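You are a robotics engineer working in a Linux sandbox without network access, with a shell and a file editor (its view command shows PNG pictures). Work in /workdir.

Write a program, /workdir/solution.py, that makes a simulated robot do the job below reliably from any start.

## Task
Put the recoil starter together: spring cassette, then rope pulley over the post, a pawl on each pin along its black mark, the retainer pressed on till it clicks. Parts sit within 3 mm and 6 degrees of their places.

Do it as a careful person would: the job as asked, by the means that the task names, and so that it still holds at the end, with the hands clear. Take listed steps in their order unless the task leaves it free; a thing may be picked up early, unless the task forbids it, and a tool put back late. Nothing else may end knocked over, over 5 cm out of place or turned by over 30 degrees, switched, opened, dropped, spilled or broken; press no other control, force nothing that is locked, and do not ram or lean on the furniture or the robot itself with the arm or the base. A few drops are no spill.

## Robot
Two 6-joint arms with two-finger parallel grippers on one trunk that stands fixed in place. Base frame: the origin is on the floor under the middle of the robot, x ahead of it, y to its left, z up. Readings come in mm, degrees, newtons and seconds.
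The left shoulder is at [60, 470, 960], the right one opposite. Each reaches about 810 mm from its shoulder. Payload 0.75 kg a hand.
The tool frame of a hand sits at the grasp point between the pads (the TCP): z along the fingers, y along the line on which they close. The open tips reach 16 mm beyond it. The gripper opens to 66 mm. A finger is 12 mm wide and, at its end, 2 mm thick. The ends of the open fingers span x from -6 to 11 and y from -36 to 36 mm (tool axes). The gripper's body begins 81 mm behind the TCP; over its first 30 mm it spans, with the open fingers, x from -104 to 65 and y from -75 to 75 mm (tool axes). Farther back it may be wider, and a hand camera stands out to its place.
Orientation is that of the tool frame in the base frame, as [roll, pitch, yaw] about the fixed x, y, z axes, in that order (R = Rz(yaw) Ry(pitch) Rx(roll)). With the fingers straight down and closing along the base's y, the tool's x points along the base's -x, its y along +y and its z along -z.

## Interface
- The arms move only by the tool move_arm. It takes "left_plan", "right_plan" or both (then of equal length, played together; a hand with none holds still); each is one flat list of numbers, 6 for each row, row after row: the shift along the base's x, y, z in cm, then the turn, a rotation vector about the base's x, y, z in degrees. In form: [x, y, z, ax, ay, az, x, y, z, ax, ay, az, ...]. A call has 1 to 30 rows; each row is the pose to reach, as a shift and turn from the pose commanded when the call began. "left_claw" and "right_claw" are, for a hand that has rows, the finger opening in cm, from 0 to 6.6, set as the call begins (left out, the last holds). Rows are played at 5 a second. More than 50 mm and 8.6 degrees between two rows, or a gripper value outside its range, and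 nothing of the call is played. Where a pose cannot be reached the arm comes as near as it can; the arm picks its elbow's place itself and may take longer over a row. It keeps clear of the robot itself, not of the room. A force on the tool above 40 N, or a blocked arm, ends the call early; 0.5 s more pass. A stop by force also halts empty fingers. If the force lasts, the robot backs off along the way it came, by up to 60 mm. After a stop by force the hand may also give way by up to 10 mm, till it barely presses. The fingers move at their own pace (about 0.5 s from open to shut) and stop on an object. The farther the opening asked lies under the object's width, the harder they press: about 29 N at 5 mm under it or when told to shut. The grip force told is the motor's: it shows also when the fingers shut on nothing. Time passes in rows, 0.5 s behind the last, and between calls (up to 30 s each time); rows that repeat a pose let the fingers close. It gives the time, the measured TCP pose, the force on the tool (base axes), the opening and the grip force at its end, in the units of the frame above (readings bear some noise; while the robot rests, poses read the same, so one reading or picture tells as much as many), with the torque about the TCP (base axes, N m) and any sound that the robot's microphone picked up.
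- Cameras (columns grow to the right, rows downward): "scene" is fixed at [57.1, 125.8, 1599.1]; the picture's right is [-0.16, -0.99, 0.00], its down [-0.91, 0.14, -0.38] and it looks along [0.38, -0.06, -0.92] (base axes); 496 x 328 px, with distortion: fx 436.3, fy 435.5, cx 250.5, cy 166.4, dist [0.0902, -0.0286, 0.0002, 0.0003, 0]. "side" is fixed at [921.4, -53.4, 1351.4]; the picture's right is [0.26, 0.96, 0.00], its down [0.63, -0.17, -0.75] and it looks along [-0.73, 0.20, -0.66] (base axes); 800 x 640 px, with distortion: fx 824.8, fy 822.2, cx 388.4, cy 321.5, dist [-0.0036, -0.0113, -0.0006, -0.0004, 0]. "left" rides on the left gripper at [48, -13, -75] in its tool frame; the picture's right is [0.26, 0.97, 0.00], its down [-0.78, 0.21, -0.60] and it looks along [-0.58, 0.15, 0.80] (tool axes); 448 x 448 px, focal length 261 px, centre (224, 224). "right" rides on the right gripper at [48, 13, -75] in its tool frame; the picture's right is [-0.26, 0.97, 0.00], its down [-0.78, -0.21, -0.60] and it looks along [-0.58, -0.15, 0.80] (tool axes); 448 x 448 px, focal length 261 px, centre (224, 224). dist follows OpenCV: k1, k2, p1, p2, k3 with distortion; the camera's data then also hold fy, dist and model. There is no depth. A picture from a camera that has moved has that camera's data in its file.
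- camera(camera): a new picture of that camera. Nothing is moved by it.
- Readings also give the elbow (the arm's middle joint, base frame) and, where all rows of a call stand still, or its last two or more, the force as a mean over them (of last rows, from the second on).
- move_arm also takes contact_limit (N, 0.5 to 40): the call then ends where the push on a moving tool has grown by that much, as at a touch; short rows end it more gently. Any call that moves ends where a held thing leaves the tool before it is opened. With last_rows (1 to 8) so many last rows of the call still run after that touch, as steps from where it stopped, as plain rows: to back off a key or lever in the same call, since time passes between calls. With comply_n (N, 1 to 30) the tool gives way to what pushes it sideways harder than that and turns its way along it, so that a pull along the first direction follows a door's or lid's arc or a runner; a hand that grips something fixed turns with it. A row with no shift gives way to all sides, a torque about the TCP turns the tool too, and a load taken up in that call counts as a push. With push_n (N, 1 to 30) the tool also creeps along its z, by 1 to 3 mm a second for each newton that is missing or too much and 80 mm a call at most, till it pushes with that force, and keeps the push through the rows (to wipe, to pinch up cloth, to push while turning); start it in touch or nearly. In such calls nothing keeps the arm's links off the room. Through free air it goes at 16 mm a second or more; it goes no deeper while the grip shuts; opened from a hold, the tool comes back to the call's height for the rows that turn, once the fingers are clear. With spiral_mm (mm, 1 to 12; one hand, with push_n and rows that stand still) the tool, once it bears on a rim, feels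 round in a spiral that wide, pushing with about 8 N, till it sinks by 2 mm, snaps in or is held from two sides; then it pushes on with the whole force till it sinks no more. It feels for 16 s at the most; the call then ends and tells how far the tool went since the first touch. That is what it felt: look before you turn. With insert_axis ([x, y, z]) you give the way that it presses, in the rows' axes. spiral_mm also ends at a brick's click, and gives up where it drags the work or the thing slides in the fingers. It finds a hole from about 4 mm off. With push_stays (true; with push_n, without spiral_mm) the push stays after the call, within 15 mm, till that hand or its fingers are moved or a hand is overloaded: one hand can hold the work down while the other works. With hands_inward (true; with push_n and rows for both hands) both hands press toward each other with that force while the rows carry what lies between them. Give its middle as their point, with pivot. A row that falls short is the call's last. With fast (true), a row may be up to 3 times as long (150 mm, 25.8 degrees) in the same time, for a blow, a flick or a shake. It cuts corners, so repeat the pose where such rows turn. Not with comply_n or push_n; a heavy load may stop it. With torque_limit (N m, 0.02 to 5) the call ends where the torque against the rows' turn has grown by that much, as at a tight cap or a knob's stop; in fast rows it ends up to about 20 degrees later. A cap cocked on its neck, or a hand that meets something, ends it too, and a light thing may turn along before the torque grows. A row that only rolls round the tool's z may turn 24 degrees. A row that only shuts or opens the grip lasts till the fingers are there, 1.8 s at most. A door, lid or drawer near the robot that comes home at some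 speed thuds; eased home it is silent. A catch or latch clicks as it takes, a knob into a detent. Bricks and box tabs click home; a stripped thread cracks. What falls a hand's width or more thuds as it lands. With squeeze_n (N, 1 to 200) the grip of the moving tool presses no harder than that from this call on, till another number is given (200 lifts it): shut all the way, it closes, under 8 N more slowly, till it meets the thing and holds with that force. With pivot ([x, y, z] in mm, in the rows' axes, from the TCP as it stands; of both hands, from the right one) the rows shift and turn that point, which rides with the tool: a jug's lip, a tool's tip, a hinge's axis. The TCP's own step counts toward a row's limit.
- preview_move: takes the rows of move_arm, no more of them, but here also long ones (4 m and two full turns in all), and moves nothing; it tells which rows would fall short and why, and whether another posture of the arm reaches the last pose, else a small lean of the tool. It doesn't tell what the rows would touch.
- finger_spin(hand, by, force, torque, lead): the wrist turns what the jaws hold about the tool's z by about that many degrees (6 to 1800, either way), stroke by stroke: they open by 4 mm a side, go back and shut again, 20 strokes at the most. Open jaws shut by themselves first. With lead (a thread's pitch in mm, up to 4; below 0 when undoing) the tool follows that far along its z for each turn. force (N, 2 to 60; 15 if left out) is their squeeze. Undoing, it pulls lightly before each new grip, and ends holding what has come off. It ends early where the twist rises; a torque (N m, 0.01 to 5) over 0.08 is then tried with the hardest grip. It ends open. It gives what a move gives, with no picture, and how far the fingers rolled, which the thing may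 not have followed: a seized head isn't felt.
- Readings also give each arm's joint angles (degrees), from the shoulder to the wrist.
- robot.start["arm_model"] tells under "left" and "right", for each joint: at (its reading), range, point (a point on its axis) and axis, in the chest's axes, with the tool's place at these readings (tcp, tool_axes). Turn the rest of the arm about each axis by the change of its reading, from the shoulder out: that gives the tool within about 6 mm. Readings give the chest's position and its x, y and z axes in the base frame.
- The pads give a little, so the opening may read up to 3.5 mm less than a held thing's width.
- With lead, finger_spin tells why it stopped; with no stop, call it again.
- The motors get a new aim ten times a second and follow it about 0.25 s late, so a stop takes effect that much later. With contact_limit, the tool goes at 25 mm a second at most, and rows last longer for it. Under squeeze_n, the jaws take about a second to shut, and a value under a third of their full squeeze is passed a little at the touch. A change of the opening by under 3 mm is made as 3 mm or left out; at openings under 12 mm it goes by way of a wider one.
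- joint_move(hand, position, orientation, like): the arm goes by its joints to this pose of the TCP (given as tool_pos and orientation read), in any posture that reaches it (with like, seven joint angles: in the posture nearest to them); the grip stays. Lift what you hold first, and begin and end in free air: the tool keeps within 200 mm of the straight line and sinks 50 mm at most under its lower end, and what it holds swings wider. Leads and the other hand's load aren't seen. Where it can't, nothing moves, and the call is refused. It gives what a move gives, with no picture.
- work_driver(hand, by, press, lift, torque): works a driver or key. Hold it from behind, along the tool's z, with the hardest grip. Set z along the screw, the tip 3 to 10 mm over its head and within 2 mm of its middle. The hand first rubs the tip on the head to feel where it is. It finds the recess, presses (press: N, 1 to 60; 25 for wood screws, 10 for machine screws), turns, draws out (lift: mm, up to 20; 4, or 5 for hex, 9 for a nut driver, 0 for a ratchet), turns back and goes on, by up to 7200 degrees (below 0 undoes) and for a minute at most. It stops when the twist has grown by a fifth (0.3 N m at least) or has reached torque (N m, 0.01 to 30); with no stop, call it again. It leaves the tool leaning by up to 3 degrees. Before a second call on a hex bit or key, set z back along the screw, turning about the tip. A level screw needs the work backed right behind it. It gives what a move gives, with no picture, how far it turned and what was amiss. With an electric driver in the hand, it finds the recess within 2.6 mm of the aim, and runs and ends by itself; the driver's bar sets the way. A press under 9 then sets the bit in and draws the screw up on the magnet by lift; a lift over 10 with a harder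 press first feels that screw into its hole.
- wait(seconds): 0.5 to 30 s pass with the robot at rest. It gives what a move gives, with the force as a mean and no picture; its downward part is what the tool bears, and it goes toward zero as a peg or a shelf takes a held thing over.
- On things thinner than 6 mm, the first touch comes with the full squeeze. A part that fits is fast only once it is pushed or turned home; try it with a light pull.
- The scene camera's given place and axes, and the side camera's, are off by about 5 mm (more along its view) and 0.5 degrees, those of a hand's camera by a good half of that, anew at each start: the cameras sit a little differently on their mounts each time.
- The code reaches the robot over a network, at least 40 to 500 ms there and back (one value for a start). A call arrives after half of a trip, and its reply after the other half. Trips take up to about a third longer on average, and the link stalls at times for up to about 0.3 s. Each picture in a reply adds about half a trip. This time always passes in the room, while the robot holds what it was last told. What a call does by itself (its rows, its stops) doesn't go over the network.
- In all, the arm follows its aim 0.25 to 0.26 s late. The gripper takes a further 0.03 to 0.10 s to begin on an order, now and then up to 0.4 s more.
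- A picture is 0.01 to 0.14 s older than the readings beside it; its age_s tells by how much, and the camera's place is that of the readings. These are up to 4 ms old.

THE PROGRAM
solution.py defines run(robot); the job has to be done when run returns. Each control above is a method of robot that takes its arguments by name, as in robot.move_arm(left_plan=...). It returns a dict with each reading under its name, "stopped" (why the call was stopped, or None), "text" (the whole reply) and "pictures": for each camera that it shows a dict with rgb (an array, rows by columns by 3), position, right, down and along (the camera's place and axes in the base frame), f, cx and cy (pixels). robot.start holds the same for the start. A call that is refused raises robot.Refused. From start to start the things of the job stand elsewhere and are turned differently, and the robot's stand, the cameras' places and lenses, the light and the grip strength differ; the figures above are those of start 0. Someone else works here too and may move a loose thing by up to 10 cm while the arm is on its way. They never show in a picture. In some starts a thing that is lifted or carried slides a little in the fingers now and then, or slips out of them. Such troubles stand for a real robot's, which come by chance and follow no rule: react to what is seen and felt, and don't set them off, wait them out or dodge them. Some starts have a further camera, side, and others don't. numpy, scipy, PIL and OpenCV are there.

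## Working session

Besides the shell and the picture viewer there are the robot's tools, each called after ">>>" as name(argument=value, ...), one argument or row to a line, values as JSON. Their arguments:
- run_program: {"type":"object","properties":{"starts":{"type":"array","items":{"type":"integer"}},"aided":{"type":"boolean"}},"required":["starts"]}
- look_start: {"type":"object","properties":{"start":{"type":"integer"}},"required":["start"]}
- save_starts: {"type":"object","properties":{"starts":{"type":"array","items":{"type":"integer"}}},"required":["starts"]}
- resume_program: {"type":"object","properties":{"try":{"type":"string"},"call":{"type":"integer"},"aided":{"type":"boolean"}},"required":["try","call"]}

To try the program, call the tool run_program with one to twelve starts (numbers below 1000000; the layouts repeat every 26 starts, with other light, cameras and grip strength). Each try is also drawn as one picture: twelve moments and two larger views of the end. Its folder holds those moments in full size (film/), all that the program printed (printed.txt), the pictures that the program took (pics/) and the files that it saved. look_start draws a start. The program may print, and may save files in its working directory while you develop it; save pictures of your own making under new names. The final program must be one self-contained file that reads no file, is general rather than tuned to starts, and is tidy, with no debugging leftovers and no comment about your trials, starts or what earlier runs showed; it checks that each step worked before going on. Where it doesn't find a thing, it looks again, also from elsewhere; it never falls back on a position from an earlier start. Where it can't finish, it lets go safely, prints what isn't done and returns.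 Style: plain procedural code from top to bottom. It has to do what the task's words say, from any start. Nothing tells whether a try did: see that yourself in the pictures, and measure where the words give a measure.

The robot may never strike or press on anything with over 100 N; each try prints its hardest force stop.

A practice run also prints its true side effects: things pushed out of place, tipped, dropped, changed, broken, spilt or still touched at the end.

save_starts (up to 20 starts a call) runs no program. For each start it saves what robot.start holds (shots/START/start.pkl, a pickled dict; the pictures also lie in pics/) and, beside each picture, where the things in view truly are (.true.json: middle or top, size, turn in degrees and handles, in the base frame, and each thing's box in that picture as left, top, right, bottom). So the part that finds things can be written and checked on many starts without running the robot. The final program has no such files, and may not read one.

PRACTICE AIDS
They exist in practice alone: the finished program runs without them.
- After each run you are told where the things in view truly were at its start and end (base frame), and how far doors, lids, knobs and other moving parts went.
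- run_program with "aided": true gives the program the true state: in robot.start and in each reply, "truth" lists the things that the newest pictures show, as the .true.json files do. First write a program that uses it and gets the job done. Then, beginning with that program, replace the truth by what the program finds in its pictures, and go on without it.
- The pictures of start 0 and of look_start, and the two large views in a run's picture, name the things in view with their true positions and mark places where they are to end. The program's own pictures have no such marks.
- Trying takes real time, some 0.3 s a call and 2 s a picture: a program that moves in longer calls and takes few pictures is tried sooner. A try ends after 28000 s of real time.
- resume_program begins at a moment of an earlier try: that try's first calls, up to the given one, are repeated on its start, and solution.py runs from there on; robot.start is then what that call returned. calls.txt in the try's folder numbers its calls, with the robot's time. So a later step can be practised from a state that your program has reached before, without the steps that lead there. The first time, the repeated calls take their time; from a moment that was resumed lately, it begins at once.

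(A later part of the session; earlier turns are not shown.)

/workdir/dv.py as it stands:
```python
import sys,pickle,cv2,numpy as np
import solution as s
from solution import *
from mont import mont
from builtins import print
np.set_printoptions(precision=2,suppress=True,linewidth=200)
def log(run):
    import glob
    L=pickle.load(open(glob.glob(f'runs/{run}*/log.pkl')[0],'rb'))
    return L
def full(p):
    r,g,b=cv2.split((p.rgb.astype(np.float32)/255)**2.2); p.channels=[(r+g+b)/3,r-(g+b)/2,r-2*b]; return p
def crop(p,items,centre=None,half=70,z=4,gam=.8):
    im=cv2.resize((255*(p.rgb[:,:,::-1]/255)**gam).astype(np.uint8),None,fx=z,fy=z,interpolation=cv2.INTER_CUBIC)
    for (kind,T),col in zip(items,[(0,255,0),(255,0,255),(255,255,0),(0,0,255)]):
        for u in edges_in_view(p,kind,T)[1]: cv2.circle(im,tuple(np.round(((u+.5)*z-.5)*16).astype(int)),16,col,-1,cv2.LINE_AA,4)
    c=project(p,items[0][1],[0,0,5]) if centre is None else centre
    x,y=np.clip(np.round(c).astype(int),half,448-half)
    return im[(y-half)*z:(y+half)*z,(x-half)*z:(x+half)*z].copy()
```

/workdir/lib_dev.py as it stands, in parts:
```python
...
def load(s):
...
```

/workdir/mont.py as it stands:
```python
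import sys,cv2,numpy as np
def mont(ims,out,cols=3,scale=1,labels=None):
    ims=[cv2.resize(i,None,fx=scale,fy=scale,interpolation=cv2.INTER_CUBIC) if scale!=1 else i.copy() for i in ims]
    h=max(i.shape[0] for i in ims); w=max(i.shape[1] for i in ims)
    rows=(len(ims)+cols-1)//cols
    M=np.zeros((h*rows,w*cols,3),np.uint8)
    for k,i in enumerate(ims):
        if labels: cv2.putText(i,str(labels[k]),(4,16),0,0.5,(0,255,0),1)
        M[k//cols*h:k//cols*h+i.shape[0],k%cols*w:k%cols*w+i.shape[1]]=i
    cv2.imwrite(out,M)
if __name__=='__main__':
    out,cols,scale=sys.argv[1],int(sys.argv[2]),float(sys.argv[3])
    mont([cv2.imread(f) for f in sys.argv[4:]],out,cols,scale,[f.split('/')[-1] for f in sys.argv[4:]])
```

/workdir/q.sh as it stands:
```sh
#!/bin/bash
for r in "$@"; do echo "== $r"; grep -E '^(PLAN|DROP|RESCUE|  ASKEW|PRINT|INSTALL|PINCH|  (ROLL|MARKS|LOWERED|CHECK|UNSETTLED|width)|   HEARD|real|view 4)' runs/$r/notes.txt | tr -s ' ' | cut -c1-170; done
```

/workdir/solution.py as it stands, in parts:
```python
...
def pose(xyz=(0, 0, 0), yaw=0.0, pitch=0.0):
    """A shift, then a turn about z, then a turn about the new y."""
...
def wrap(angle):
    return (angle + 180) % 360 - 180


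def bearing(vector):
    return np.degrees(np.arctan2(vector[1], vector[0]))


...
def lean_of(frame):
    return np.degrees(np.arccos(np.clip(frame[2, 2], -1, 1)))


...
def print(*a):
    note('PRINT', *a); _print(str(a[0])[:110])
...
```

>>> run_program(
  starts=[143,144,145,146,147,148,149,150,151,152,153,154],
)

```text
start 143: the program ran to its end; ended at 557 s after 334 calls; force stops 0; side effects: none; picture: runs/045_start143/film.png
truly, at the start (base frame, mm): starter housing middle [455.0, 186.0, 729.0], turned -45.0 degrees; spring cassette middle [433.0, 359.0, 707.0], turned 103.0 degrees; rope pulley middle [343.0, 277.0, 718.0], turned 123.0 degrees; starter pawl middle [547.0, 146.0, 706.0], turned 43.0 degrees; starter pawl middle [456.0, -58.0, 706.0], turned 129.0 degrees; retainer middle [452.0, 20.0, 709.0], turned -52.0 degrees; fuel bottle cap middle [460.0, 460.0, 886.0], turned -45.0 degrees; fuel bottle middle [460.0, 460.0, 797.0], turned -45.0 degrees; funnel middle [573.0, 375.0, 752.0], turned -45.0 degrees; hose clips carton middle [651.0, 219.0, 737.0], turned -31.0 degrees; parts scale tare button middle [629.0, 565.0, 721.0], slid to -0.0 (shut 0.0, open 2.0); measuring jug middle [813.0, 431.0, 774.0], turned 55.0 degrees
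truly, at the end (base frame, mm): starter housing middle [454.0, 187.0, 729.0], turned -46.0 degrees; spring cassette middle [446.0, 179.0, 711.0], turned 118.0 degrees; rope pulley middle [446.0, 179.0, 732.0], turned 74.0 degrees; starter pawl middle [443.0, 195.0, 743.0], turned 86.0 degrees; starter pawl middle [449.0, 161.0, 743.0], turned -94.0 degrees; retainer middle [446.0, 179.0, 756.0], turned -33.0 degrees; fuel bottle cap middle [460.0, 460.0, 886.0], turned -45.0 degrees; fuel bottle middle [460.0, 460.0, 797.0], turned -45.0 degrees; index card middle [460.0, 742.0, 703.0], turned -39.0 degrees; parts scale tare button middle [629.0, 565.0, 721.0], slid to -0.0 (shut 0.0, open 2.0); funnel middle [573.0, 375.0, 752.0], turned -45.0 degrees
truly, parts that move: parts scale tare button slides from 0 (shut) to 2 (open) mm: -0 at the start, -0 to -0 on the way, -0 at the end
Trouble: the left arm was stopped: stopped in row 5 (left hand): the held thing left the tool; the commanded p
The starter is assembled.

start 144: the program ran to its end; ended at 539 s after 323 calls; force stops 0; side effects: none; picture: runs/045_start144/film.png
truly, at the start (base frame, mm): starter housing middle [402.0, -50.0, 729.0], turned 32.0 degrees; spring cassette middle [437.0, 129.0, 707.0], turned -6.0 degrees; rope pulley middle [309.0, 160.0, 718.0], turned -51.0 degrees; starter pawl middle [559.0, -58.0, 706.0], turned 132.0 degrees; starter pawl middle [513.0, 53.0, 706.0], turned -77.0 degrees; retainer middle [466.0, -193.0, 709.0], turned 112.0 degrees; fuel bottle cap middle [460.0, 318.0, 886.0], turned -45.0 degrees; fuel bottle middle [460.0, 318.0, 797.0], turned -45.0 degrees; funnel middle [573.0, 233.0, 752.0], turned -45.0 degrees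; hose clips carton middle [651.0, 78.0, 737.0], turned -31.0 degrees; parts scale tare button middle [629.0, 424.0, 721.0], slid to -0.0 (shut 0.0, open 2.0)
truly, at the end (base frame, mm): starter housing middle [403.0, -50.0, 729.0], turned 31.0 degrees; spring cassette middle [408.0, -60.0, 711.0], turned -19.0 degrees; rope pulley middle [409.0, -59.0, 732.0], turned 159.0 degrees; starter pawl middle [392.0, -61.0, 743.0], turned 169.0 degrees; starter pawl middle [426.0, -58.0, 743.0], turned -10.0 degrees; retainer middle [408.0, -59.0, 756.0], turned 130.0 degrees; fuel bottle cap middle [460.0, 318.0, 886.0], turned -45.0 degrees; index card middle [460.0, 601.0, 703.0], turned -39.0 degrees; fuel bottle middle [460.0, 318.0, 797.0], turned -45.0 degrees; ink pad middle [382.0, 763.0, 710.0], turned -45.0 degrees
truly, parts that move: parts scale tare button slides from 0 (shut) to 2 (open) mm: -0 at the start, -0 to -0 on the way, -0 at the end
Trouble: the left arm was stopped: stopped in row 8 (left hand): the held thing left the tool; the commanded p
The starter is assembled.

start 145: the program ran to its end; ended at 554 s after 312 calls; force stops 0; side effects: none; picture: runs/045_start145/film.png
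truly, at the start (base frame, mm): starter housing middle [404.0, -40.0, 729.0], turned -90.0 degrees; spring cassette middle [468.0, 128.0, 707.0], turned -77.0 degrees; rope pulley middle [268.0, 71.0, 718.0], turned 91.0 degrees; starter pawl middle [409.0, -143.0, 706.0], turned -41.0 degrees; starter pawl middle [529.0, 47.0, 706.0], turned -173.0 degrees; retainer middle [261.0, -68.0, 709.0], turned 137.0 degrees; fuel bottle cap middle [600.0, 150.0, 886.0], turned -90.0 degrees; fuel bottle middle [600.0, 150.0, 797.0], turned -90.0 degrees; hose clips carton middle [565.0, -155.0, 737.0], turned -76.0 degrees; funnel middle [620.0, 10.0, 752.0], turned -90.0 degrees
truly, at the end (base frame, mm): starter housing middle [400.0, -41.0, 729.0], turned -89.0 degrees; spring cassette middle [390.0, -41.0, 711.0], turned -91.0 degrees; rope pulley middle [389.0, -41.0, 732.0], turned 117.0 degrees; starter pawl middle [403.0, -51.0, 743.0], turned -53.0 degrees; starter pawl middle [376.0, -31.0, 743.0], turned 129.0 degrees; retainer middle [389.0, -42.0, 756.0], turned 128.0 degrees
truly, parts that move: parts scale tare button slides from 0 (shut) to 2 (open) mm: -0 at the start, -0 to -0 on the way, -0 at the end
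Trouble: the fingers have missed the pawl.
The starter is assembled.

start 146: the program ran to its end; ended at 445 s after 268 calls; force stops 0; side effects: none; picture: runs/045_start146/film.png
truly, at the start (base frame, mm): starter housing middle [444.0, 117.0, 729.0], turned -46.0 degrees; spring cassette middle [232.0, 141.0, 707.0], turned -94.0 degrees; rope pulley middle [380.0, -25.0, 718.0], turned -58.0 degrees; starter pawl middle [346.0, 245.0, 706.0], turned 161.0 degrees; starter pawl middle [500.0, 17.0, 706.0], turned 107.0 degrees; retainer middle [565.0, 62.0, 709.0], turned -123.0 degrees; fuel bottle cap middle [459.0, 389.0, 886.0], turned -45.0 degrees; fuel bottle middle [459.0, 389.0, 797.0], turned -45.0 degrees; funnel middle [573.0, 304.0, 752.0], turned -45.0 degrees; hose clips carton middle [650.0, 149.0, 737.0], turned -31.0 degrees; parts scale tare button middle [628.0, 495.0, 721.0], slid to -0.0 (shut 0.0, open 2.0)
truly, at the end (base frame, mm): starter housing middle [445.0, 115.0, 729.0], turned -48.0 degrees; spring cassette middle [438.0, 108.0, 711.0], turned -52.0 degrees; rope pulley middle [437.0, 108.0, 732.0], turned 11.0 degrees; starter pawl middle [423.0, 97.0, 743.0], turned -158.0 degrees; starter pawl middle [450.0, 118.0, 743.0], turned 23.0 degrees; retainer middle [437.0, 108.0, 756.0], turned -126.0 degrees; fuel bottle cap middle [459.0, 389.0, 886.0], turned -45.0 degrees; fuel bottle middle [459.0, 389.0, 797.0], turned -45.0 degrees; index card middle [459.0, 672.0, 703.0], turned -39.0 degrees; ink pad middle [381.0, 834.0, 710.0], turned -45.0 degrees
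truly, parts that move: parts scale tare button slides from 0 (shut) to 2 (open) mm: -0 at the start, -0 to -0 on the way, -0 at the end
The starter is assembled.

start 147: the program ran to its end; ended at 428 s after 286 calls; force stops 0; side effects: none; picture: runs/045_start147/film.png
truly, at the start (base frame, mm): starter housing middle [499.0, 3.0, 729.0], turned -132.0 degrees; spring cassette middle [336.0, 215.0, 707.0], turned 85.0 degrees; rope pulley middle [389.0, 119.0, 718.0], turned -45.0 degrees; starter pawl middle [382.0, -100.0, 706.0], turned 41.0 degrees; starter pawl middle [501.0, -136.0, 706.0], turned -175.0 degrees; retainer middle [621.0, -62.0, 709.0], turned -146.0 degrees; fuel bottle cap middle [460.0, 318.0, 886.0], turned -45.0 degrees; fuel bottle middle [460.0, 318.0, 797.0], turned -45.0 degrees; funnel middle [573.0, 233.0, 752.0], turned -45.0 degrees; hose clips carton middle [651.0, 78.0, 737.0], turned -31.0 degrees
truly, at the end (base frame, mm): starter housing middle [436.0, -7.0, 729.0], turned -132.0 degrees; spring cassette middle [428.0, 1.0, 711.0], turned 120.0 degrees; rope pulley middle [428.0, 1.0, 732.0], turned -46.0 degrees; starter pawl middle [444.0, -5.0, 743.0], turned -37.0 degrees; starter pawl middle [412.0, 6.0, 743.0], turned 150.0 degrees; retainer middle [428.0, 0.0, 756.0], turned -140.0 degrees; fuel bottle cap middle [460.0, 318.0, 886.0], turned -45.0 degrees; index card middle [460.0, 601.0, 703.0], turned -39.0 degrees; fuel bottle middle [460.0, 318.0, 797.0], turned -45.0 degrees
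truly, parts that move: parts scale tare button slides from 0 (shut) to 2 (open) mm: -0 at the start, -0 to -0 on the way, -0 at the end
The starter is assembled.

start 148: the program ran to its end; ended at 637 s after 330 calls; force stops 0; side effects: none; picture: runs/045_start148/film.png
truly, at the start (base frame, mm): starter housing middle [490.0, 80.0, 729.0], turned -45.0 degrees; spring cassette middle [388.0, 253.0, 707.0], turned -135.0 degrees; rope pulley middle [331.0, 172.0, 718.0], turned -24.0 degrees; starter pawl middle [481.0, -142.0, 706.0], turned -95.0 degrees; starter pawl middle [267.0, 55.0, 706.0], turned -104.0 degrees; retainer middle [365.0, 16.0, 709.0], turned -17.0 degrees; fuel bottle cap middle [495.0, 354.0, 886.0], turned -45.0 degrees; fuel bottle middle [495.0, 354.0, 797.0], turned -45.0 degrees; funnel middle [608.0, 269.0, 752.0], turned -45.0 degrees
truly, at the end (base frame, mm): starter housing middle [490.0, 80.0, 729.0], turned -46.0 degrees; spring cassette middle [483.0, 72.0, 711.0], turned -105.0 degrees; rope pulley middle [483.0, 72.0, 732.0], turned 64.0 degrees; starter pawl middle [482.0, 89.0, 743.0], turned 77.0 degrees; starter pawl middle [482.0, 55.0, 743.0], turned -103.0 degrees; retainer middle [483.0, 73.0, 756.0], turned -8.0 degrees; fuel bottle cap middle [495.0, 354.0, 886.0], turned -45.0 degrees; fuel bottle middle [495.0, 354.0, 797.0], turned -45.0 degrees; index card middle [495.0, 637.0, 703.0], turned -39.0 degrees; ink pad middle [417.0, 799.0, 710.0], turned -45.0 degrees
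truly, parts that move: parts scale tare button slides from 0 (shut) to 2 (open) mm: -0 at the start, -0 to -0 on the way, -0 at the end
The starter is assembled.

start 149: the program ran to its end; ended at 550 s after 334 calls; force stops 0; side effects: none; picture: runs/045_start149/film.png
truly, at the start (base frame, mm): starter housing middle [435.0, 108.0, 729.0], turned -59.0 degrees; spring cassette middle [591.0, 54.0, 707.0], turned -47.0 degrees; rope pulley middle [270.0, 317.0, 718.0], turned -132.0 degrees; starter pawl middle [378.0, -15.0, 706.0], turned 22.0 degrees; starter pawl middle [419.0, -76.0, 706.0], turned -125.0 degrees; retainer middle [579.0, -30.0, 709.0], turned -44.0 degrees; fuel bottle cap middle [460.0, 389.0, 886.0], turned -45.0 degrees; fuel bottle middle [460.0, 389.0, 797.0], turned -45.0 degrees; funnel middle [573.0, 304.0, 752.0], turned -45.0 degrees; hose clips carton middle [651.0, 148.0, 737.0], turned -31.0 degrees
truly, at the end (base frame, mm): starter housing middle [432.0, 111.0, 729.0], turned -61.0 degrees; spring cassette middle [424.0, 105.0, 711.0], turned 61.0 degrees; rope pulley middle [423.0, 105.0, 732.0], turned -132.0 degrees; starter pawl middle [428.0, 122.0, 743.0], turned 62.0 degrees; starter pawl middle [418.0, 89.0, 743.0], turned -119.0 degrees; retainer middle [423.0, 106.0, 756.0], turned -60.0 degrees; fuel bottle cap middle [460.0, 389.0, 886.0], turned -45.0 degrees; fuel bottle middle [460.0, 389.0, 797.0], turned -45.0 degrees; index card middle [460.0, 672.0, 703.0], turned -39.0 degrees
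truly, parts that move: parts scale tare button slides from 0 (shut) to 2 (open) mm: -0 at the start, -0 to -0 on the way, -0 at the end
The starter is assembled.

start 150: the program ran to its end; ended at 481 s after 254 calls; force stops 0; side effects: none; picture: runs/045_start150/film.png
truly, at the start (base frame, mm): starter housing middle [444.0, 28.0, 729.0], turned 20.0 degrees; spring cassette middle [342.0, 284.0, 707.0], turned 145.0 degrees; rope pulley middle [285.0, 136.0, 718.0], turned 43.0 degrees; starter pawl middle [390.0, 213.0, 706.0], turned 150.0 degrees; starter pawl middle [266.0, 0.0, 706.0], turned -36.0 degrees; retainer middle [411.0, -137.0, 709.0], turned -145.0 degrees; fuel bottle cap middle [424.0, 354.0, 886.0], turned -45.0 degrees; fuel bottle middle [424.0, 354.0, 797.0], turned -45.0 degrees; funnel middle [537.0, 269.0, 752.0], turned -45.0 degrees; hose clips carton middle [615.0, 113.0, 737.0], turned -31.0 degrees; parts scale tare button middle [593.0, 459.0, 721.0], slid to -0.0 (shut 0.0, open 2.0); measuring jug middle [778.0, 325.0, 774.0], turned 55.0 degrees
truly, at the end (base frame, mm): starter housing middle [443.0, 29.0, 729.0], turned 21.0 degrees; spring cassette middle [446.0, 19.0, 711.0], turned 46.0 degrees; rope pulley middle [446.0, 19.0, 732.0], turned -157.0 degrees; starter pawl middle [434.0, 6.0, 743.0], turned -146.0 degrees; starter pawl middle [457.0, 32.0, 743.0], turned 34.0 degrees; retainer middle [447.0, 19.0, 756.0], turned -137.0 degrees; fuel bottle cap middle [424.0, 354.0, 886.0], turned -45.0 degrees; fuel bottle middle [424.0, 354.0, 797.0], turned -45.0 degrees; index card middle [424.0, 636.0, 703.0], turned -39.0 degrees; ink pad middle [346.0, 799.0, 710.0], turned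 -45.0 degrees; parts scale tare button middle [593.0, 459.0, 721.0], slid to -0.0 (shut 0.0, open 2.0); parts scale middle [615.0, 559.0, 711.0], turned -45.0 degrees
truly, parts that move: parts scale tare button slides from 0 (shut) to 2 (open) mm: -0 at the start, -0 to -0 on the way, -0 at the end
The starter is assembled.

start 151: the program ran to its end; ended at 667 s after 395 calls; force stops 0; side effects: none; picture: runs/045_start151/film.png
truly, at the start (base frame, mm): starter housing middle [502.0, 143.0, 729.0], turned -44.0 degrees; spring cassette middle [339.0, 145.0, 707.0], turned 70.0 degrees; rope pulley middle [453.0, -25.0, 718.0], turned 61.0 degrees; starter pawl middle [556.0, 19.0, 706.0], turned 141.0 degrees; starter pawl middle [550.0, 58.0, 706.0], turned 119.0 degrees; retainer middle [404.0, 284.0, 709.0], turned 173.0 degrees; fuel bottle cap middle [495.0, 424.0, 886.0], turned -45.0 degrees; fuel bottle middle [495.0, 424.0, 797.0], turned -45.0 degrees; funnel middle [608.0, 339.0, 752.0], turned -45.0 degrees; hose clips carton middle [686.0, 184.0, 737.0], turned -31.0 degrees
truly, at the end (base frame, mm): starter housing middle [502.0, 143.0, 729.0], turned -45.0 degrees; spring cassette middle [495.0, 135.0, 711.0], turned 71.0 degrees; rope pulley middle [494.0, 135.0, 732.0], turned 85.0 degrees; starter pawl middle [500.0, 118.0, 743.0], turned -88.0 degrees; starter pawl middle [488.0, 152.0, 743.0], turned 97.0 degrees; retainer middle [495.0, 136.0, 756.0], turned 178.0 degrees; fuel bottle cap middle [495.0, 424.0, 886.0], turned -45.0 degrees; fuel bottle middle [495.0, 424.0, 797.0], turned -45.0 degrees
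truly, parts that move: parts scale tare button slides from 0 (shut) to 2 (open) mm: -0 at the start, -0 to -0 on the way, -0 at the end
Trouble: the fingers have missed the pawl.
The starter is assembled.

start 152: the program ran to its end; ended at 515 s after 289 calls; force stops 0; side effects: none; picture: runs/045_start152/film.png
truly, at the start (base frame, mm): starter housing middle [429.0, 52.0, 729.0], turned -49.0 degrees; spring cassette middle [316.0, 272.0, 707.0], turned 40.0 degrees; rope pulley middle [353.0, 162.0, 718.0], turned -59.0 degrees; starter pawl middle [329.0, -12.0, 706.0], turned 38.0 degrees; starter pawl middle [560.0, 22.0, 706.0], turned 61.0 degrees; retainer middle [434.0, -127.0, 709.0], turned 166.0 degrees; fuel bottle cap middle [424.0, 354.0, 886.0], turned -45.0 degrees; fuel bottle middle [424.0, 354.0, 797.0], turned -45.0 degrees; funnel middle [537.0, 269.0, 752.0], turned -45.0 degrees; hose clips carton middle [615.0, 113.0, 737.0], turned -31.0 degrees; parts scale tare button middle [593.0, 459.0, 721.0], slid to -0.0 (shut 0.0, open 2.0); measuring jug middle [778.0, 325.0, 774.0], turned 55.0 degrees; parts scale middle [615.0, 559.0, 711.0], turned -45.0 degrees
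truly, at the end (base frame, mm): starter housing middle [429.0, 57.0, 729.0], turned -50.0 degrees; spring cassette middle [421.0, 50.0, 711.0], turned 39.0 degrees; rope pulley middle [420.0, 49.0, 732.0], turned -121.0 degrees; starter pawl middle [422.0, 66.0, 743.0], turned 71.0 degrees; starter pawl middle [418.0, 32.0, 743.0], turned -111.0 degrees; retainer middle [421.0, 50.0, 756.0], turned 174.0 degrees; fuel bottle cap middle [424.0, 354.0, 886.0], turned -45.0 degrees; fuel bottle middle [424.0, 354.0, 797.0], turned -45.0 degrees; parts scale tare button middle [593.0, 459.0, 721.0], slid to -0.0 (shut 0.0, open 2.0); parts scale middle [615.0, 559.0, 711.0], turned -45.0 degrees
truly, parts that move: parts scale tare button slides from 0 (shut) to 2 (open) mm: -0 at the start, -0 to -0 on the way, -0 at the end
The starter is assembled.

start 153: the program ran to its end; ended at 553 s after 306 calls; force stops 0; side effects: none; picture: runs/045_start153/film.png
truly, at the start (base frame, mm): starter housing middle [455.0, 45.0, 729.0], turned -45.0 degrees; spring cassette middle [421.0, 215.0, 707.0], turned -107.0 degrees; rope pulley middle [260.0, 97.0, 718.0], turned 33.0 degrees; starter pawl middle [489.0, 169.0, 706.0], turned -86.0 degrees; starter pawl middle [547.0, -11.0, 706.0], turned -22.0 degrees; retainer middle [414.0, -125.0, 709.0], turned 94.0 degrees; fuel bottle cap middle [459.0, 318.0, 886.0], turned -45.0 degrees; fuel bottle middle [459.0, 318.0, 797.0], turned -45.0 degrees; funnel middle [573.0, 234.0, 752.0], turned -45.0 degrees; hose clips carton middle [651.0, 78.0, 737.0], turned -31.0 degrees; parts scale tare button middle [628.0, 424.0, 721.0], slid to -0.0 (shut 0.0, open 2.0)
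truly, at the end (base frame, mm): starter housing middle [450.0, 45.0, 729.0], turned -45.0 degrees; spring cassette middle [443.0, 37.0, 711.0], turned 29.0 degrees; rope pulley middle [443.0, 38.0, 732.0], turned 92.0 degrees; starter pawl middle [451.0, 22.0, 743.0], turned -78.0 degrees; starter pawl middle [435.0, 52.0, 743.0], turned 105.0 degrees; retainer middle [443.0, 38.0, 756.0], turned -131.0 degrees; fuel bottle cap middle [459.0, 318.0, 886.0], turned -45.0 degrees; index card middle [459.0, 601.0, 703.0], turned -39.0 degrees; fuel bottle middle [459.0, 318.0, 797.0], turned -45.0 degrees; ink pad middle [381.0, 764.0, 710.0], turned -45.0 degrees
truly, parts that move: parts scale tare button slides from 0 (shut) to 2 (open) mm: -0 at the start, -0 to -0 on the way, -0 at the end
The starter is assembled.

start 154: the program ran to its end; ended at 975 s after 475 calls; force stops 0; side effects: none; picture: runs/045_start154/film.png
truly, at the start (base frame, mm): starter housing middle [457.0, 80.0, 729.0], turned -36.0 degrees; spring cassette middle [428.0, 258.0, 707.0], turned 64.0 degrees; rope pulley middle [327.0, 192.0, 718.0], turned -88.0 degrees; starter pawl middle [396.0, -64.0, 706.0], turned -171.0 degrees; starter pawl middle [429.0, -110.0, 706.0], turned 79.0 degrees; retainer middle [582.0, -28.0, 709.0], turned -61.0 degrees; fuel bottle cap middle [495.0, 354.0, 886.0], turned -45.0 degrees; fuel bottle middle [495.0, 354.0, 797.0], turned -45.0 degrees; funnel middle [608.0, 269.0, 752.0], turned -45.0 degrees; hose clips carton middle [686.0, 113.0, 737.0], turned -31.0 degrees; parts scale tare button middle [664.0, 459.0, 721.0], slid to -0.0 (shut 0.0, open 2.0)
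truly, at the end (base frame, mm): starter housing middle [454.0, 79.0, 729.0], turned -36.0 degrees; spring cassette middle [448.0, 71.0, 711.0], turned 104.0 degrees; rope pulley middle [448.0, 71.0, 732.0], turned -141.0 degrees; starter pawl middle [456.0, 87.0, 743.0], turned 50.0 degrees; starter pawl middle [441.0, 56.0, 743.0], turned -130.0 degrees; retainer middle [448.0, 71.0, 756.0], turned -50.0 degrees; fuel bottle cap middle [495.0, 354.0, 886.0], turned -45.0 degrees; fuel bottle middle [495.0, 354.0, 797.0], turned -45.0 degrees; index card middle [495.0, 637.0, 703.0], turned -39.0 degrees
truly, parts that move: parts scale tare button slides from 0 (shut) to 2 (open) mm: -0 at the start, -0 to -0 on the way, -0 at the end
Trouble: the pawl is not where it was.
Trouble: the pawl has turned in the fingers.
The starter is assembled.
```

```bash
cd /workdir && cp -r src src_bak6 && ./q.sh 045_start151 045_start147 | cut -c1-150; grep -n -B14 -A3 'PRINT Trouble' runs/045_start151/notes.txt runs/045_start145/notes.txt | cut -d/ -f3- | tr -s ' ' | cut -c1-170
```

```text
== 045_start151
INSTALL cassette call 0
view 4 [-0. -0.06 0.07 4.28 -1.09 -0.07] [505.28 148.24 702. ] -42.56 misfit 0.89 base [0. 0. 0.] 0.0
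PLAN cassette 0.36 left tilt 0 w 54.4 seat [0. 0.] [-47.58 40.28 99.94 -4.28 40.86 -2.5 ]
 width 54.0
 LOWERED cassette 0.03
 CHECK cassette 0.89 [ 0.37 0.18 0.5 -0.14 -0.07 0.01]
INSTALL pulley call 67
PLAN pulley 3.22 left tilt 20 w 52.0 seat [0. 0.] [-48.89 61.52 53.49 -8.5 46.37 11.32]
 width 52.8
 LOWERED pulley 0.46
 CHECK pulley 0.83 [-0.4 -0.07 0.64 -0.2 -0.06 -0.1 ]
INSTALL pawl call 110
PLAN pawl 6.46 left tilt 25 w 10.5 relay [500. 280.] [-42.78 66.78 47. 16.96 49.64 -51.59]
 width 10.8
PLAN pawl 0.59 left tilt 0 w 10.5 seat [17. 0.] [-23.04 46.89 85.15 -4.28 49.04 -32.06]
 width 10.8
 LOWERED pawl 1.26
 ROLL -1.8 height 0.91
 CHECK pawl 0.84 [-0.77 -0.49 -0.41 -0.6 0.4 0.65]
INSTALL pawl call 173
PLAN pawl 15.12 left tilt -40 w 10.5 relay [380. 180.] [-48.59 68.72 49.92 40.87 41.43 104.62]
 width 0.0
PRINT Trouble: the fingers have missed the pawl.
INSTALL pawl call 195
PLAN pawl 13.09 left tilt 40 w 10.5 relay [380. 140.] [-37.1 68.87 48.71 -16.2 24.18 16.62]
 width 10.4
PLAN pawl 2.2 left tilt 0 w 10.5 seat [-17. 0.] [-45.82 43.81 91.74 -4.28 45.54 -82.18]
 width 10.8
 LOWERED pawl 7.69
 ROLL -0.07 height 8.03
 LOWERED pawl 1.5
 ROLL -0.84 height 1.57
 CHECK pawl 0.97 [ -0.36 -0.71 -0.23 -0.79 0.13 -12.64]
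INSTALL retainer call 273
PLAN retainer 0.36 left tilt 0 w 20.5 seat [0. 0.] [-26.48 35.34 109.4 -4.28 36.34 3.6 ]
 MARKS 2 [ 2.76 -13.43]
PINCH -1.37 left 20.48 yaw 165.0 [-36.51 57.09 55.27 -0.92 64.77 -38.34]
 MARKS 2 [ 9.32 -8.29]
PINCH -0.75 left 17.81 yaw -15.0 [-34.54 52.06 65.62 -7.26 67.62 -31.84]
 MARKS 2 [-3.65 -3. ]
PINCH 0.61 left 13.65 yaw -0.0 [-37.01 47.05 75.59 -0.07 54.85 -45.04]
 MARKS 2 [ 0.7 -3.57]
 width 20.8
 LOWERED retainer 1.7
 HEARD 386 648.8 ['heard: snap']
 CHECK retainer 0.76 [-0.18 -0. 0.84 -0.19 -0.38 0. ]
PRINT The starter is assembled.
real 725.31 cpu 31.53
== 045_start147
INSTALL cassette call 0
view 4 [-0. -0.08 0.26 -2.97 0.29 0.84] [417.48 -6.24 698.64] -132.62 misfit 0.77 base [0. 0. 3.36] -0.0
PLAN cassette 1.81 left tilt 10 w 54.4 seat [0. 0.] [-40.31 32.74 119.15 -17.13 22.38 67.08]
 width 53.2
 LOWERED cassette 0.22
 CHECK cassette 0.84 [ 0.05 -0.25 0.43 -0.06 0.12 -0. ]
INSTALL pulley call 72
PLAN pulley 1.26 left tilt 10 w 52.0 seat [0. 0.] [-47.29 41.29 95.23 -1.15 33.33 15.64]
 width 51.3
 LOWERED pulley 1.28
 CHECK pulley 0.81 [ 0.39 -0.26 0.8 -0.1 -0.1 0.09]
INSTALL pawl call 118
view 4 [-0. -0.02 0.1 0.43 -0.62 0.33] [427.22 4.32 700.74] -146.42 misfit 0.52 base [-10.93 -9.2 1.04] -1.14
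PLAN pawl 3.31 right tilt 10 w 10.5 seat [17. 0.] [ 44.23 47.17 85.31 13.17 46.51 -86.11]
 width 10.8
 LOWERED pawl -0.63
 ROLL 7.53 height -1.23
 ROLL 0.82 height -1.09
 CHECK pawl 0.91 [ 0.31 -1.09 -1.07 -1.37 0.41 0.73]
INSTALL pawl call 169
PLAN pawl 2.33 right tilt 10 w 10.5 seat [-17. 0.] [ 35.26 56.18 66.02 9.18 52.1 -54.72]
 width 10.8
 UNSETTLED [-0.36 -0.51 -0.58 0.33 -0.59 0.08]
 LOWERED pawl 1.53
 ROLL -1.66 height 1.42
 CHECK pawl 0.99 [-0.02 -0.64 -0.63 -0.63 0.21 -0.68]
INSTALL retainer call 209
PLAN retainer 7.52 right tilt 40 w 20.5 relay [380. 120.] [ 37.35 66.79 51.92 -11.27 22.34 14.53]
 width 20.2
PLAN retainer 1.32 left tilt 10 w 20.5 seat [0. 0.] [-47.28 41.35 97.2 3.73 30.98 -3.74]
 MARKS 2 [-3. -1.16]
 width 20.9
 LOWERED retainer 1.6
 HEARD 277 410.6 ['heard: snap']
 CHECK retainer 0.69 [-0.35 0.23 1. -0.25 -0.16 0.01]
PRINT The starter is assembled.
real 503.93 cpu 23.99
notes.txt-230- [35 over_pawl t=302.9]
notes.txt-231- over 0.78 [-0.32 1.15 -0.47 0.16 -0.01 0.12] -0.14
notes.txt-232- [36 over_pawl t=306.4]
notes.txt-233- over 1.0 [ 0.14 0.18 0.39 -0.12 -0.03 0.16] 0.25
notes.txt-234- z 0.27 [ 0.33 -1.02 1.45] [7.1, -8.8, -1.4] 42.0
notes.txt-235- z -1.18 [ 0.44 -0.88 1.51] [1.4, -1.0, 2.7] 42.0
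notes.txt-236- z -2.7 [ 0.53 -0.88 1.3 ] [3.4, -5.0, 3.5] 42.0
notes.txt-237- z -4.0 [ 0.54 -0.87 1.31] [0.9, -2.2, 5.1] 42.0
notes.txt-238- z -5.31 [ 0.43 -0.91 1.23] [-1.0, -0.1, 6.7] 42.4
notes.txt-239- z -6.54 [ 0.52 -1.09 1.29] [2.5, -4.5, 6.4] 42.4
notes.txt-240- grip at [-0.42 0.99 -1.38 0.17 1.2 0.52]
notes.txt-241- shut 0.0 [-0.54 0.75 -1.8 0.1 1.2 0.45]
notes.txt-242- shut 0.0 [-0.55 0.75 -1.9 0.1 1.2 0.45]
notes.txt-243- width 0.0
notes.txt:244:PRINT Trouble: the fingers have missed the pawl.
notes.txt-245-INSTALL pawl call 195
notes.txt-246- way 1 6.96 3
notes.txt-247- [37 see_pawl t=340.2]
--
notes.txt-223- way 63 -2.49 5
notes.txt-224- [34 over_pawl t=307.3]
notes.txt-225- over 0.73 [ 0.41 -0.53 -0.31 -0.06 -0.01 0.43] -0.31
notes.txt-226- [35 over_pawl t=310.5]
notes.txt-227- over 0.76 [-0.05 0.03 0.36 -0.03 -0.03 -0.13] 0.05
notes.txt-228- z 0.0 [ 2.3 -0.68 3.09] [1.4, -0.6, 2.7] 42.0
notes.txt-229- z -3.0 [ 1.79 -0.62 1.1 ] [-4.1, 4.8, 6.6] 42.0
notes.txt-230- z -4.1 [ 1.79 -0.59 1.09] [-2.2, 2.2, 7.4] 42.0
notes.txt-231- z -5.19 [ 1.88 -0.7 1.09] [2.0, -1.5, 7.9] 42.3
notes.txt-232- z -6.29 [ 1.88 -0.7 1.09] [-0.9, 0.1, 7.9] 42.3
notes.txt-233- grip at [-1.73 0.67 -1.21 0.62 0.64 -0.18]
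notes.txt-234- shut 8.1 [-3.22 -0.57 -2.09 0.47 0.73 -0.26]
notes.txt-235- shut 8.1 [-3.12 -0.47 -2.18 0.47 0.73 -0.26]
notes.txt-236- width 8.1
notes.txt:237:PRINT Trouble: the fingers have missed the pawl.
notes.txt-238-INSTALL pawl call 182
notes.txt-239- way 35 -1.37 4
notes.txt-240- [36 see_pawl t=345.5]
```

```bash
cd /workdir && ./q.sh 045_start154 | cut -c1-150; grep -n -B12 -A3 'PRINT Trouble' runs/045_start154/notes.txt | tr -s ' ' | cut -c1-170
```

```text
== 045_start154
INSTALL cassette call 0
view 4 [ 0. -0.18 -0.08 1.54 0.59 1.34] [453.99 75.87 703.68] -35.24 misfit 1.04 base [ 0. 0. -1.68] -0.0
PLAN cassette 0.88 left tilt 0 w 54.4 seat [0. 0.] [-29.86 39.42 102.04 -1.54 38.2 58.8 ]
 width 54.2
 LOWERED cassette 0.12
 CHECK cassette 0.88 [-0.09 -0.52 0.57 -0.02 -0.03 -0. ]
INSTALL pulley call 65
PLAN pulley 0.48 left tilt 0 w 52.0 seat [0. 0.] [-45.44 33.17 111.87 -1.54 34.62 -19.48]
 width 52.8
 LOWERED pulley 0.82
 CHECK pulley 0.87 [ 0.65 -0.32 0.77 0.07 0.02 0.05]
INSTALL pawl call 108
view 4 [ 0. -0.02 -0.02 -1.31 -1.69 1.86] [460.24 68.73 699.98] -36.9 misfit 1.43 base [-8.43 8.44 2.3 ] 0.95
PLAN pawl 3.99 left tilt 15 w 10.5 seat [17. 0.] [-54.11 67.45 43.12 -12.31 57.59 41.24]
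PRINT Trouble: the pawl is not where it was.
INSTALL pawl call 131
PLAN pawl 6.25 right tilt 5 w 10.5 relay [460. -40.] [43.65 51.9 74.93 -3.28 51.42 45.52]
 width 10.8
PLAN pawl 6.3 left tilt 25 w 10.5 seat [-17. 0.] [-52.01 63.09 54.85 -0.85 36.73 -2.8 ]
 width 10.8
PRINT Trouble: the pawl has turned in the fingers.
INSTALL pawl call 203
PLAN pawl 3.62 left tilt 25 w 10.5 relay [400. 200.] [-52.06 63.23 54.46 -0.49 36.98 -3.57]
 width 10.8
PLAN pawl 4.01 right tilt 10 w 10.5 relay [420. -40.] [ 41.05 59.04 60.22 10.17 55.79 -52.51]
 width 10.8
PLAN pawl 1.23 left tilt 5 w 10.5 seat [17. 0.] [-37.1 39.34 101.83 -7.71 35.18 49.63]
 width 10.8
 LOWERED pawl 0.64
 ROLL 3.28 height 0.38
 ROLL 0.35 height -1.0
 CHECK pawl 0.97 [-0.02 -0.52 -0.23 -0.61 -0.11 1.97]
INSTALL pawl call 322
PLAN pawl 2.5 left tilt 20 w 10.5 relay [360. 120.] [-55.26 61.38 56.84 0.93 41.53 -7.74]
 width 10.8
PLAN pawl 0.56 left tilt 0 w 10.5 seat [-17. 0.] [-48.99 44.25 90.84 -1.54 44.57 -39.73]
 width 10.8
 LOWERED pawl 0.99
 ROLL -2.08 height 0.76
 CHECK pawl 0.89 [-0.7 -0.55 -0.57 -0.41 0.57 0.51]
INSTALL retainer call 392
PLAN retainer 5.22 right tilt 35 w 20.5 relay [360. 140.] [ 38.46 67.66 47.97 7.79 31.38 -12.08]
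 width 20.3
PLAN retainer 0.39 left tilt 0 w 20.5 seat [0. 0.] [-47.57 41.49 95.78 -1.54 42.4 -3.91]
 MARKS 2 [-0.13 0.69]
 width 20.3
 LOWERED retainer 1.9
 HEARD 466 955.6 ['heard: snap']
 CHECK retainer 0.69 [-0.15 -0.07 0.62 -0.33 -0.43 -0. ]
PRINT The starter is assembled.
real 1014.34 cpu 34.64
158-mount 1.0 [-2.43 -0.61 -0.46 0.33 -0.38 -0.14]
159-view 4 [ 0. -0.02 -0.02 -1.31 -1.69 1.86] [460.24 68.73 699.98] -36.9 misfit 1.43 base [-8.43 8.44 2.3 ] 0.95
160- way 0 37.52 2
161- [24 see_pawl t=237.0]
162- sight pawl [400. -60.] 1.61 1.0 [398.86 -52.14 702.08] -81.16
163-PLAN pawl 3.99 left tilt 15 w 10.5 seat [17. 0.] [-54.11 67.45 43.12 -12.31 57.59 41.24]
164- way 0 43.2 2
165- way 0 35.0 2
166- [25 over_pawl t=260.1]
167- over 1.0 [ 0.54 -0.02 0.08 0.02 0.08 0.42] 0.16
168- [26 over_pawl t=263.4]
169- over 0.19 [ 2.67 6.7 -0.18 0. -0.01 18. ] -0.02
170:PRINT Trouble: the pawl is not where it was.
171-INSTALL pawl call 131
172- way 0 35.31 2
173- way 0 37.36 2
--
217- z -5.7 [ 0.18 -0.06 0.88] [-8.1, 9.4, 7.3] 42.0
218- z -6.7 [ 0.18 -0.06 0.78] [-9.4, 12.5, 9.7] 42.0
219- grip at [-0.18 0.06 -0.78 0.12 0.43 -0.7 ]
220- shut 11.5 [ 7.09 7.03 -0.36 0.23 0.16 0.02]
221- shut 10.8 [ 5.06 7.28 -0.4 0.28 0.69 0.26]
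222- width 10.8
223- [35 held_pawl t=388.3]
224- held 0.62 [-1.01 0.15 0.04 0.25 0.08 -4.58]
225- loose 0.92 [ -1.95 -0.05 0.73 -0.27 0.38 -10.3 ]
226- way 1 2.0 3
227- [36 aim_pawl t=392.4]
228- held 0.89 [-0.2 -0.05 0.11 -0.26 0.2 0.09]
229:PRINT Trouble: the pawl has turned in the fingers.
230- way 1 4.04 3
231- z 8.58 [ 1.52 -0.52 8.67] [8.5, -14.1, -5.0] 10.8
232- z 5.58 [ 1.13 -0.52 6.66] [-1.4, 3.7, 2.1] 10.8
```

```bash
cd /workdir && cat v3.py; sed -n '222,229p;245,262p' runs/045_start151/notes.txt | tr -s ' ' | cut -c1-170; echo; sed -n '214,222p;238,252p' runs/045_start145/notes.txt | tr -s ' ' | cut -c1-170; python v3.py 045_start151 35,36,37 && cp pics/m.png pics/m151.png;  python v3.py 045_start145 34,35,36
```

```text
from dv import *
L=log(sys.argv[1]); ims=[]
for i in [int(a) for a in sys.argv[2].split(',')]:
    name,side,p,tool,op,prior=L[i][:6]
    im=(255*(p.rgb[:,:,::-1]/255)**.8).astype(np.uint8).copy()
    cv2.putText(im,f'{i} {name} {op}',(5,15),0,.5,(0,255,255),1); ims.append(im)
mont(ims,'pics/m.png',3)
 CHECK pawl 0.84 [-0.77 -0.49 -0.41 -0.6 0.4 0.65]
INSTALL pawl call 173
 way 1 8.0 3
 [34 see_pawl t=290.0]
 sight pawl [568. 38.] 1.52 0.99 [573.7 39.76 702.33] -128.26
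 direct inf relay 15.12 easiest 0.67
PLAN pawl 15.12 left tilt -40 w 10.5 relay [380. 180.] [-48.59 68.72 49.92 40.87 41.43 104.62]
 way 1 0.98 3
INSTALL pawl call 195
 way 1 6.96 3
 [37 see_pawl t=340.2]
 sight pawl [602. 36.] 1.48 0.99 [608.55 34.19 702.21] 168.43
 direct inf relay 13.09 easiest 0.67
PLAN pawl 13.09 left tilt 40 w 10.5 relay [380. 140.] [-37.1 68.87 48.71 -16.2 24.18 16.62]
 way 0 10.4 2
 [38 over_pawl t=345.9]
 over 1.0 [ 0.19 0.54 -0.12 -0.33 -0.08 -0.06] 0.09
 [39 over_pawl t=349.2]
 over 0.99 [ 0.32 -0.08 0.3 -0.29 -0.25 -0.13] 0.39
 z 0.21 [ 2.62 -1.47 4.57] [6.4, -5.2, -1.5] 42.0
 z -2.79 [ 0.88 -0.49 0.25] [1.3, -2.0, 3.9] 42.0
 grip at [-0.88 0.49 -0.25 0.8 0.79 -0.21]
 shut 11.2 [ 0.13 2. -0.64 0.76 0.54 0.08]
 shut 10.4 [-0.6 1.68 -0.35 0.8 0.8 -0.12]
 width 10.4
 [40 held_pawl t=364.9]

 pulley off [0.73 0.2 ] []
 CHECK pawl 0.91 [-0.11 -0.71 -0.57 -1.55 0.39 -0.67]
INSTALL pawl call 158
 way 0 4.23 2
 way 0 14.58 2
 [33 see_pawl t=286.7]
 sight pawl [520. 48.] 1.65 1.0 [520.96 54.35 702.01] -82.79
 direct inf relay 9.14 easiest 0.39
PLAN pawl 9.14 left tilt -25 w 10.5 relay [280. 20.] [-45.35 59.83 63.21 16.25 32.86 156.87]
INSTALL pawl call 182
 way 35 -1.37 4
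 [36 see_pawl t=345.5]
 sight pawl [516. 58.] 1.55 0.85 [511.7 59.88 702.14] -27.63
 direct inf relay 2.82 easiest 0.39
PLAN pawl 2.82 left tilt 20 w 10.5 relay [280. 20.] [-46.25 61.62 57.2 17.26 43.61 -34.48]
 way 0 2.0 2
 [37 over_pawl t=350.5]
 over 0.85 [-0.65 0.51 -0.1 0. 0.18 0.19] 0.04
 [38 over_pawl t=353.7]
 over 0.9 [ 0.2 -0.11 0.73 -0.09 0.01 0.09] 0.77
 z 0.05 [-0.37 0.19 -0.35] [-2.1, 3.2, 3.6] 41.7
 grip at [ 0.37 -0.19 0.35 0.25 0.26 -0. ]
 shut 11.4 [-0.81 -1.9 0.4 -0.02 0.35 -0.3 ]
 shut 10.8 [-1.17 -1.56 0.37 0.11 0.43 -0.08]
```

View /workdir/pics/m151.png

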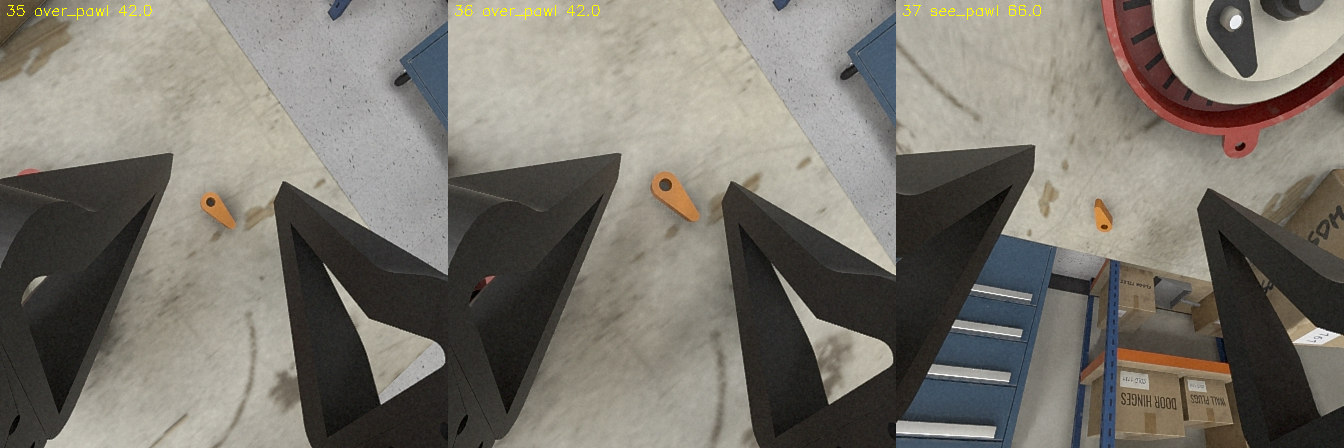

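View /workdir/pics/m.png

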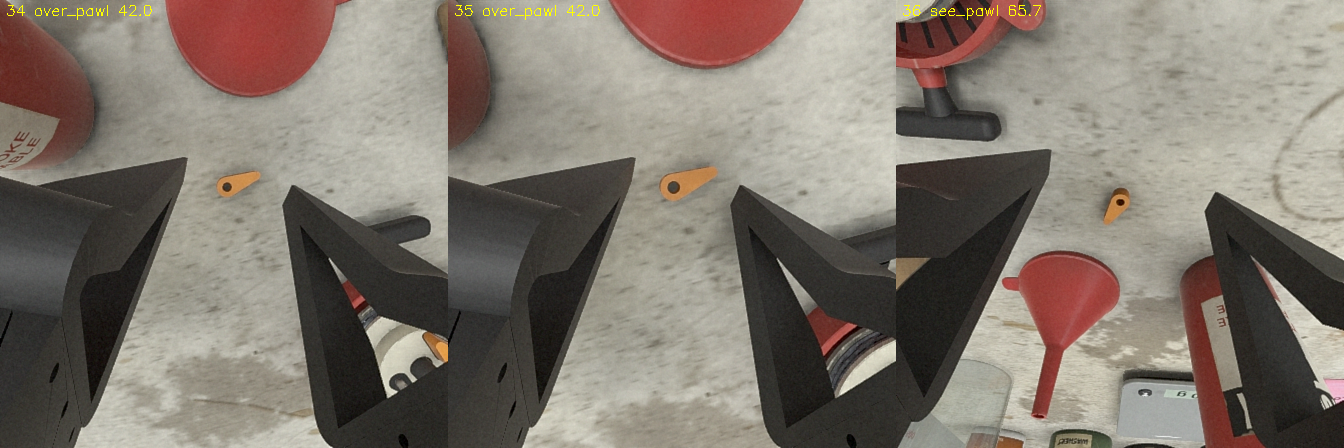

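```bash
cd /workdir && cat dv.py | head -30; cat > _t.py <<'EOF'
from dv import *
import glob,re
from solution import *
from builtins import print
rows=[]
for d in sorted(glob.glob('runs/0[2-4]*_start*')):
    if int(d[5:8])<28: continue
    try: L=pickle.load(open(d+'/log.pkl','rb')); N=open(d+'/notes.txt').read().split('\n')
    except Exception as e: continue
    for i in range(1,len(L)):
        if L[i][0]=='over_pawl' and L[i-1][0]=='over_pawl':
            try: w=pickle.loads(L[i][6])
            except Exception: continue
            tool=L[i][3]
            p=min([t for t in w.things if t.kind=='pawl' and t.pose is not None and t.base is None],key=lambda t:norm(t.pose[:2,3]-tool[:2,3]))
            y=(inv(p.pose)@tool)[:3,1]; sk=wrap(2*(bearing(y)-90))/2
            k=[j for j,l in enumerate(N) if f'[{i} over_pawl' in l][0]
            seg=[]
            for l in N[k+1:k+30]:
                seg.append(l)
                if l.startswith(('PRINT','    way','INSTALL')): break
            wd=[l.split()[-1] for l in seg if l.startswith('  width')]
            hd=[re.sub(r'\s+',' ',l) for l in seg if l.startswith(('  held','  loose'))]
            tilt=np.degrees(np.arcsin(tool[2,0]))
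            if abs(sk)>15 and lean_of(p.pose)<5: rows.append((round(abs(sk)),d[5:],i,round(sk),round(tilt),round(float((inv(p.pose)@tool)[0,0]),1),wd,hd[-1:] ))
for r in sorted(rows): print(*r)
EOF
python _t.py 2>&1 | cut -c1-160
```

```text
import sys,pickle,cv2,numpy as np
import solution as s
from solution import *
from mont import mont
from builtins import print
np.set_printoptions(precision=2,suppress=True,linewidth=200)
def log(run):
    import glob
    L=pickle.load(open(glob.glob(f'runs/{run}*/log.pkl')[0],'rb'))
    return L
def full(p):
    r,g,b=cv2.split((p.rgb.astype(np.float32)/255)**2.2); p.channels=[(r+g+b)/3,r-(g+b)/2,r-2*b]; return p
def crop(p,items,centre=None,half=70,z=4,gam=.8):
    im=cv2.resize((255*(p.rgb[:,:,::-1]/255)**gam).astype(np.uint8),None,fx=z,fy=z,interpolation=cv2.INTER_CUBIC)
    for (kind,T),col in zip(items,[(0,255,0),(255,0,255),(255,255,0),(0,0,255)]):
        for u in edges_in_view(p,kind,T)[1]: cv2.circle(im,tuple(np.round(((u+.5)*z-.5)*16).astype(int)),16,col,-1,cv2.LINE_AA,4)
    c=project(p,items[0][1],[0,0,5]) if centre is None else centre
    x,y=np.clip(np.round(c).astype(int),half,448-half)
    return im[(y-half)*z:(y+half)*z,(x-half)*z:(x+half)*z].copy()
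32 044_start142 31 -32 -20 0.8 ['10.7'] [' held 0.96 [-2.39 0.38 0.61 0.42 0.45 4.89]']
33 030_start64 31 -33 -20 0.8 ['11.3'] [' held 0.32 [ 1.14 -0.2 -0.17 0.15 -0.15 -3.4 ] loose 0.99 [ 4.71 -0.89 0.3 1.09 0.52 -4.05]']
33 030_start99 23 -33 25 -0.8 ['11.2'] [' held 0.38 [ 0.83 0.82 -0.04 0.06 0.06 -3.01] loose 0.6 [ 3.55 -0.66 -2.9 -0.75 0.13 -21.75]']
33 032_start54 43 33 -40 -0.7 ['10.5'] [' held 0.93 [ 2.25 0.44 0.69 -0.66 1.22 -5.49] loose 0.98 [ 3.34 0.78 0.3 -1.79 1.2 -5.77]']
33 032_start58 35 33 30 -0.7 ['11.1'] [' held 0.33 [ 0.52 0.38 0.02 -0.11 0.06 3.02] loose 0.82 [ 5.98 1.25 1.91 0.78 -0.57 5.06]']
33 032_start62 37 33 25 -0.8 ['11.3'] [' held 0.78 [ 1.96 0.94 -0.41 0.34 0.21 1.45] loose 0.74 [ 1.93 1.12 -1.02 0.93 0.59 1.68]']
33 032_start74 23 -33 0 0.8 ['11.2'] [' held 0.69 [-0.21 -0.69 0.25 0.39 -0.22 3.36] loose 0.91 [ 0.44 -0.71 2.9 -0.04 -0.01 3.75]']
33 033_start74 25 33 -5 0.8 ['10.8'] [' loose 0.66 [ 2.68 0.42 3.95 -0.48 0.84 5.49]']
33 036_start68 22 -33 -20 0.8 ['10.8'] [' held 0.98 [-2.53 -0.23 0.29 0.16 0.3 -0.09]']
33 036_start77 40 -33 -20 -0.8 ['10.8'] [' held 0.98 [ 2.67 -0.24 0.06 0.18 0.74 3.28]']
33 038_start109 42 33 -25 0.8 ['10.6'] [' held 0.98 [-3.16 -0.09 0.14 -0.01 0.42 0.86]']
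33 038_start110 35 33 30 -0.7 ['10.7'] [' loose 0.83 [ 3.31 -0.53 2.51 -0.19 -0.83 1.69]']
33 038_start114 35 33 25 -0.8 ['11.0'] [' loose 0.83 [ 0.6 0.45 -1.61 0.02 -0.41 4.18]']
33 045_start146 22 -33 -20 0.8 ['10.8'] [' loose 1.0 [ -4.34 -0.34 1.42 -0.61 1.17 -10.5 ]']
33 045_start151 22 -33 -25 0.8 ['10.8'] [' held 1.0 [ 1.29 0.02 0.09 0.05 0.53 -2.15]']
33 045_start151 39 -33 -40 0.6 ['10.4'] [' loose 0.7 [-3.55 0.15 -1.31 -0.13 0.01 5.02]']
54 033_start54 44 54 -39 -0.4 ['10.5'] [' held 0.98 [ 3.96 -0.41 0.39 0.02 0.5 0.1 ]']
55 030_start99 37 55 -40 -0.4 ['0.0'] []
55 032_start54 22 -55 -40 -0.4 ['0.0'] []
55 032_start54 25 55 -35 -0.5 ['0.0'] []
55 036_start67 35 55 25 0.5 [] []
55 038_start106 22 -55 -40 -0.4 ['8.6'] []
55 038_start106 41 55 35 0.5 ['10.9'] [' loose 0.85 [-4.27 0.56 0.46 0.29 -1.29 2.81]']
55 045_start145 35 55 25 0.5 ['8.1'] []
55 045_start151 36 -55 39 -0.4 ['0.0'] []
56 033_start65 32 -56 30 -0.5 ['10.8'] [' loose 0.84 [-3.17 0.74 2.26 -0.29 -0.37 -2.79]']
85 039_start108 2 85 35 -0.1 ['25.7'] [' loose 0.73 [-0.11 -0.38 0.28 0.15 -0.6 0.62]']
85 039_start108 15 -85 35 0.1 ['25.7'] [' loose 0.84 [-0.52 -0.31 0.1 0.28 1.68 0.38]']
85 040_start108 2 85 35 -0.1 ['25.7'] [' loose 0.69 [-0.14 -0.33 0.52 0.17 -0.43 0.5 ]']
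88 033_start74 62 88 20 -0.0 [] []
```

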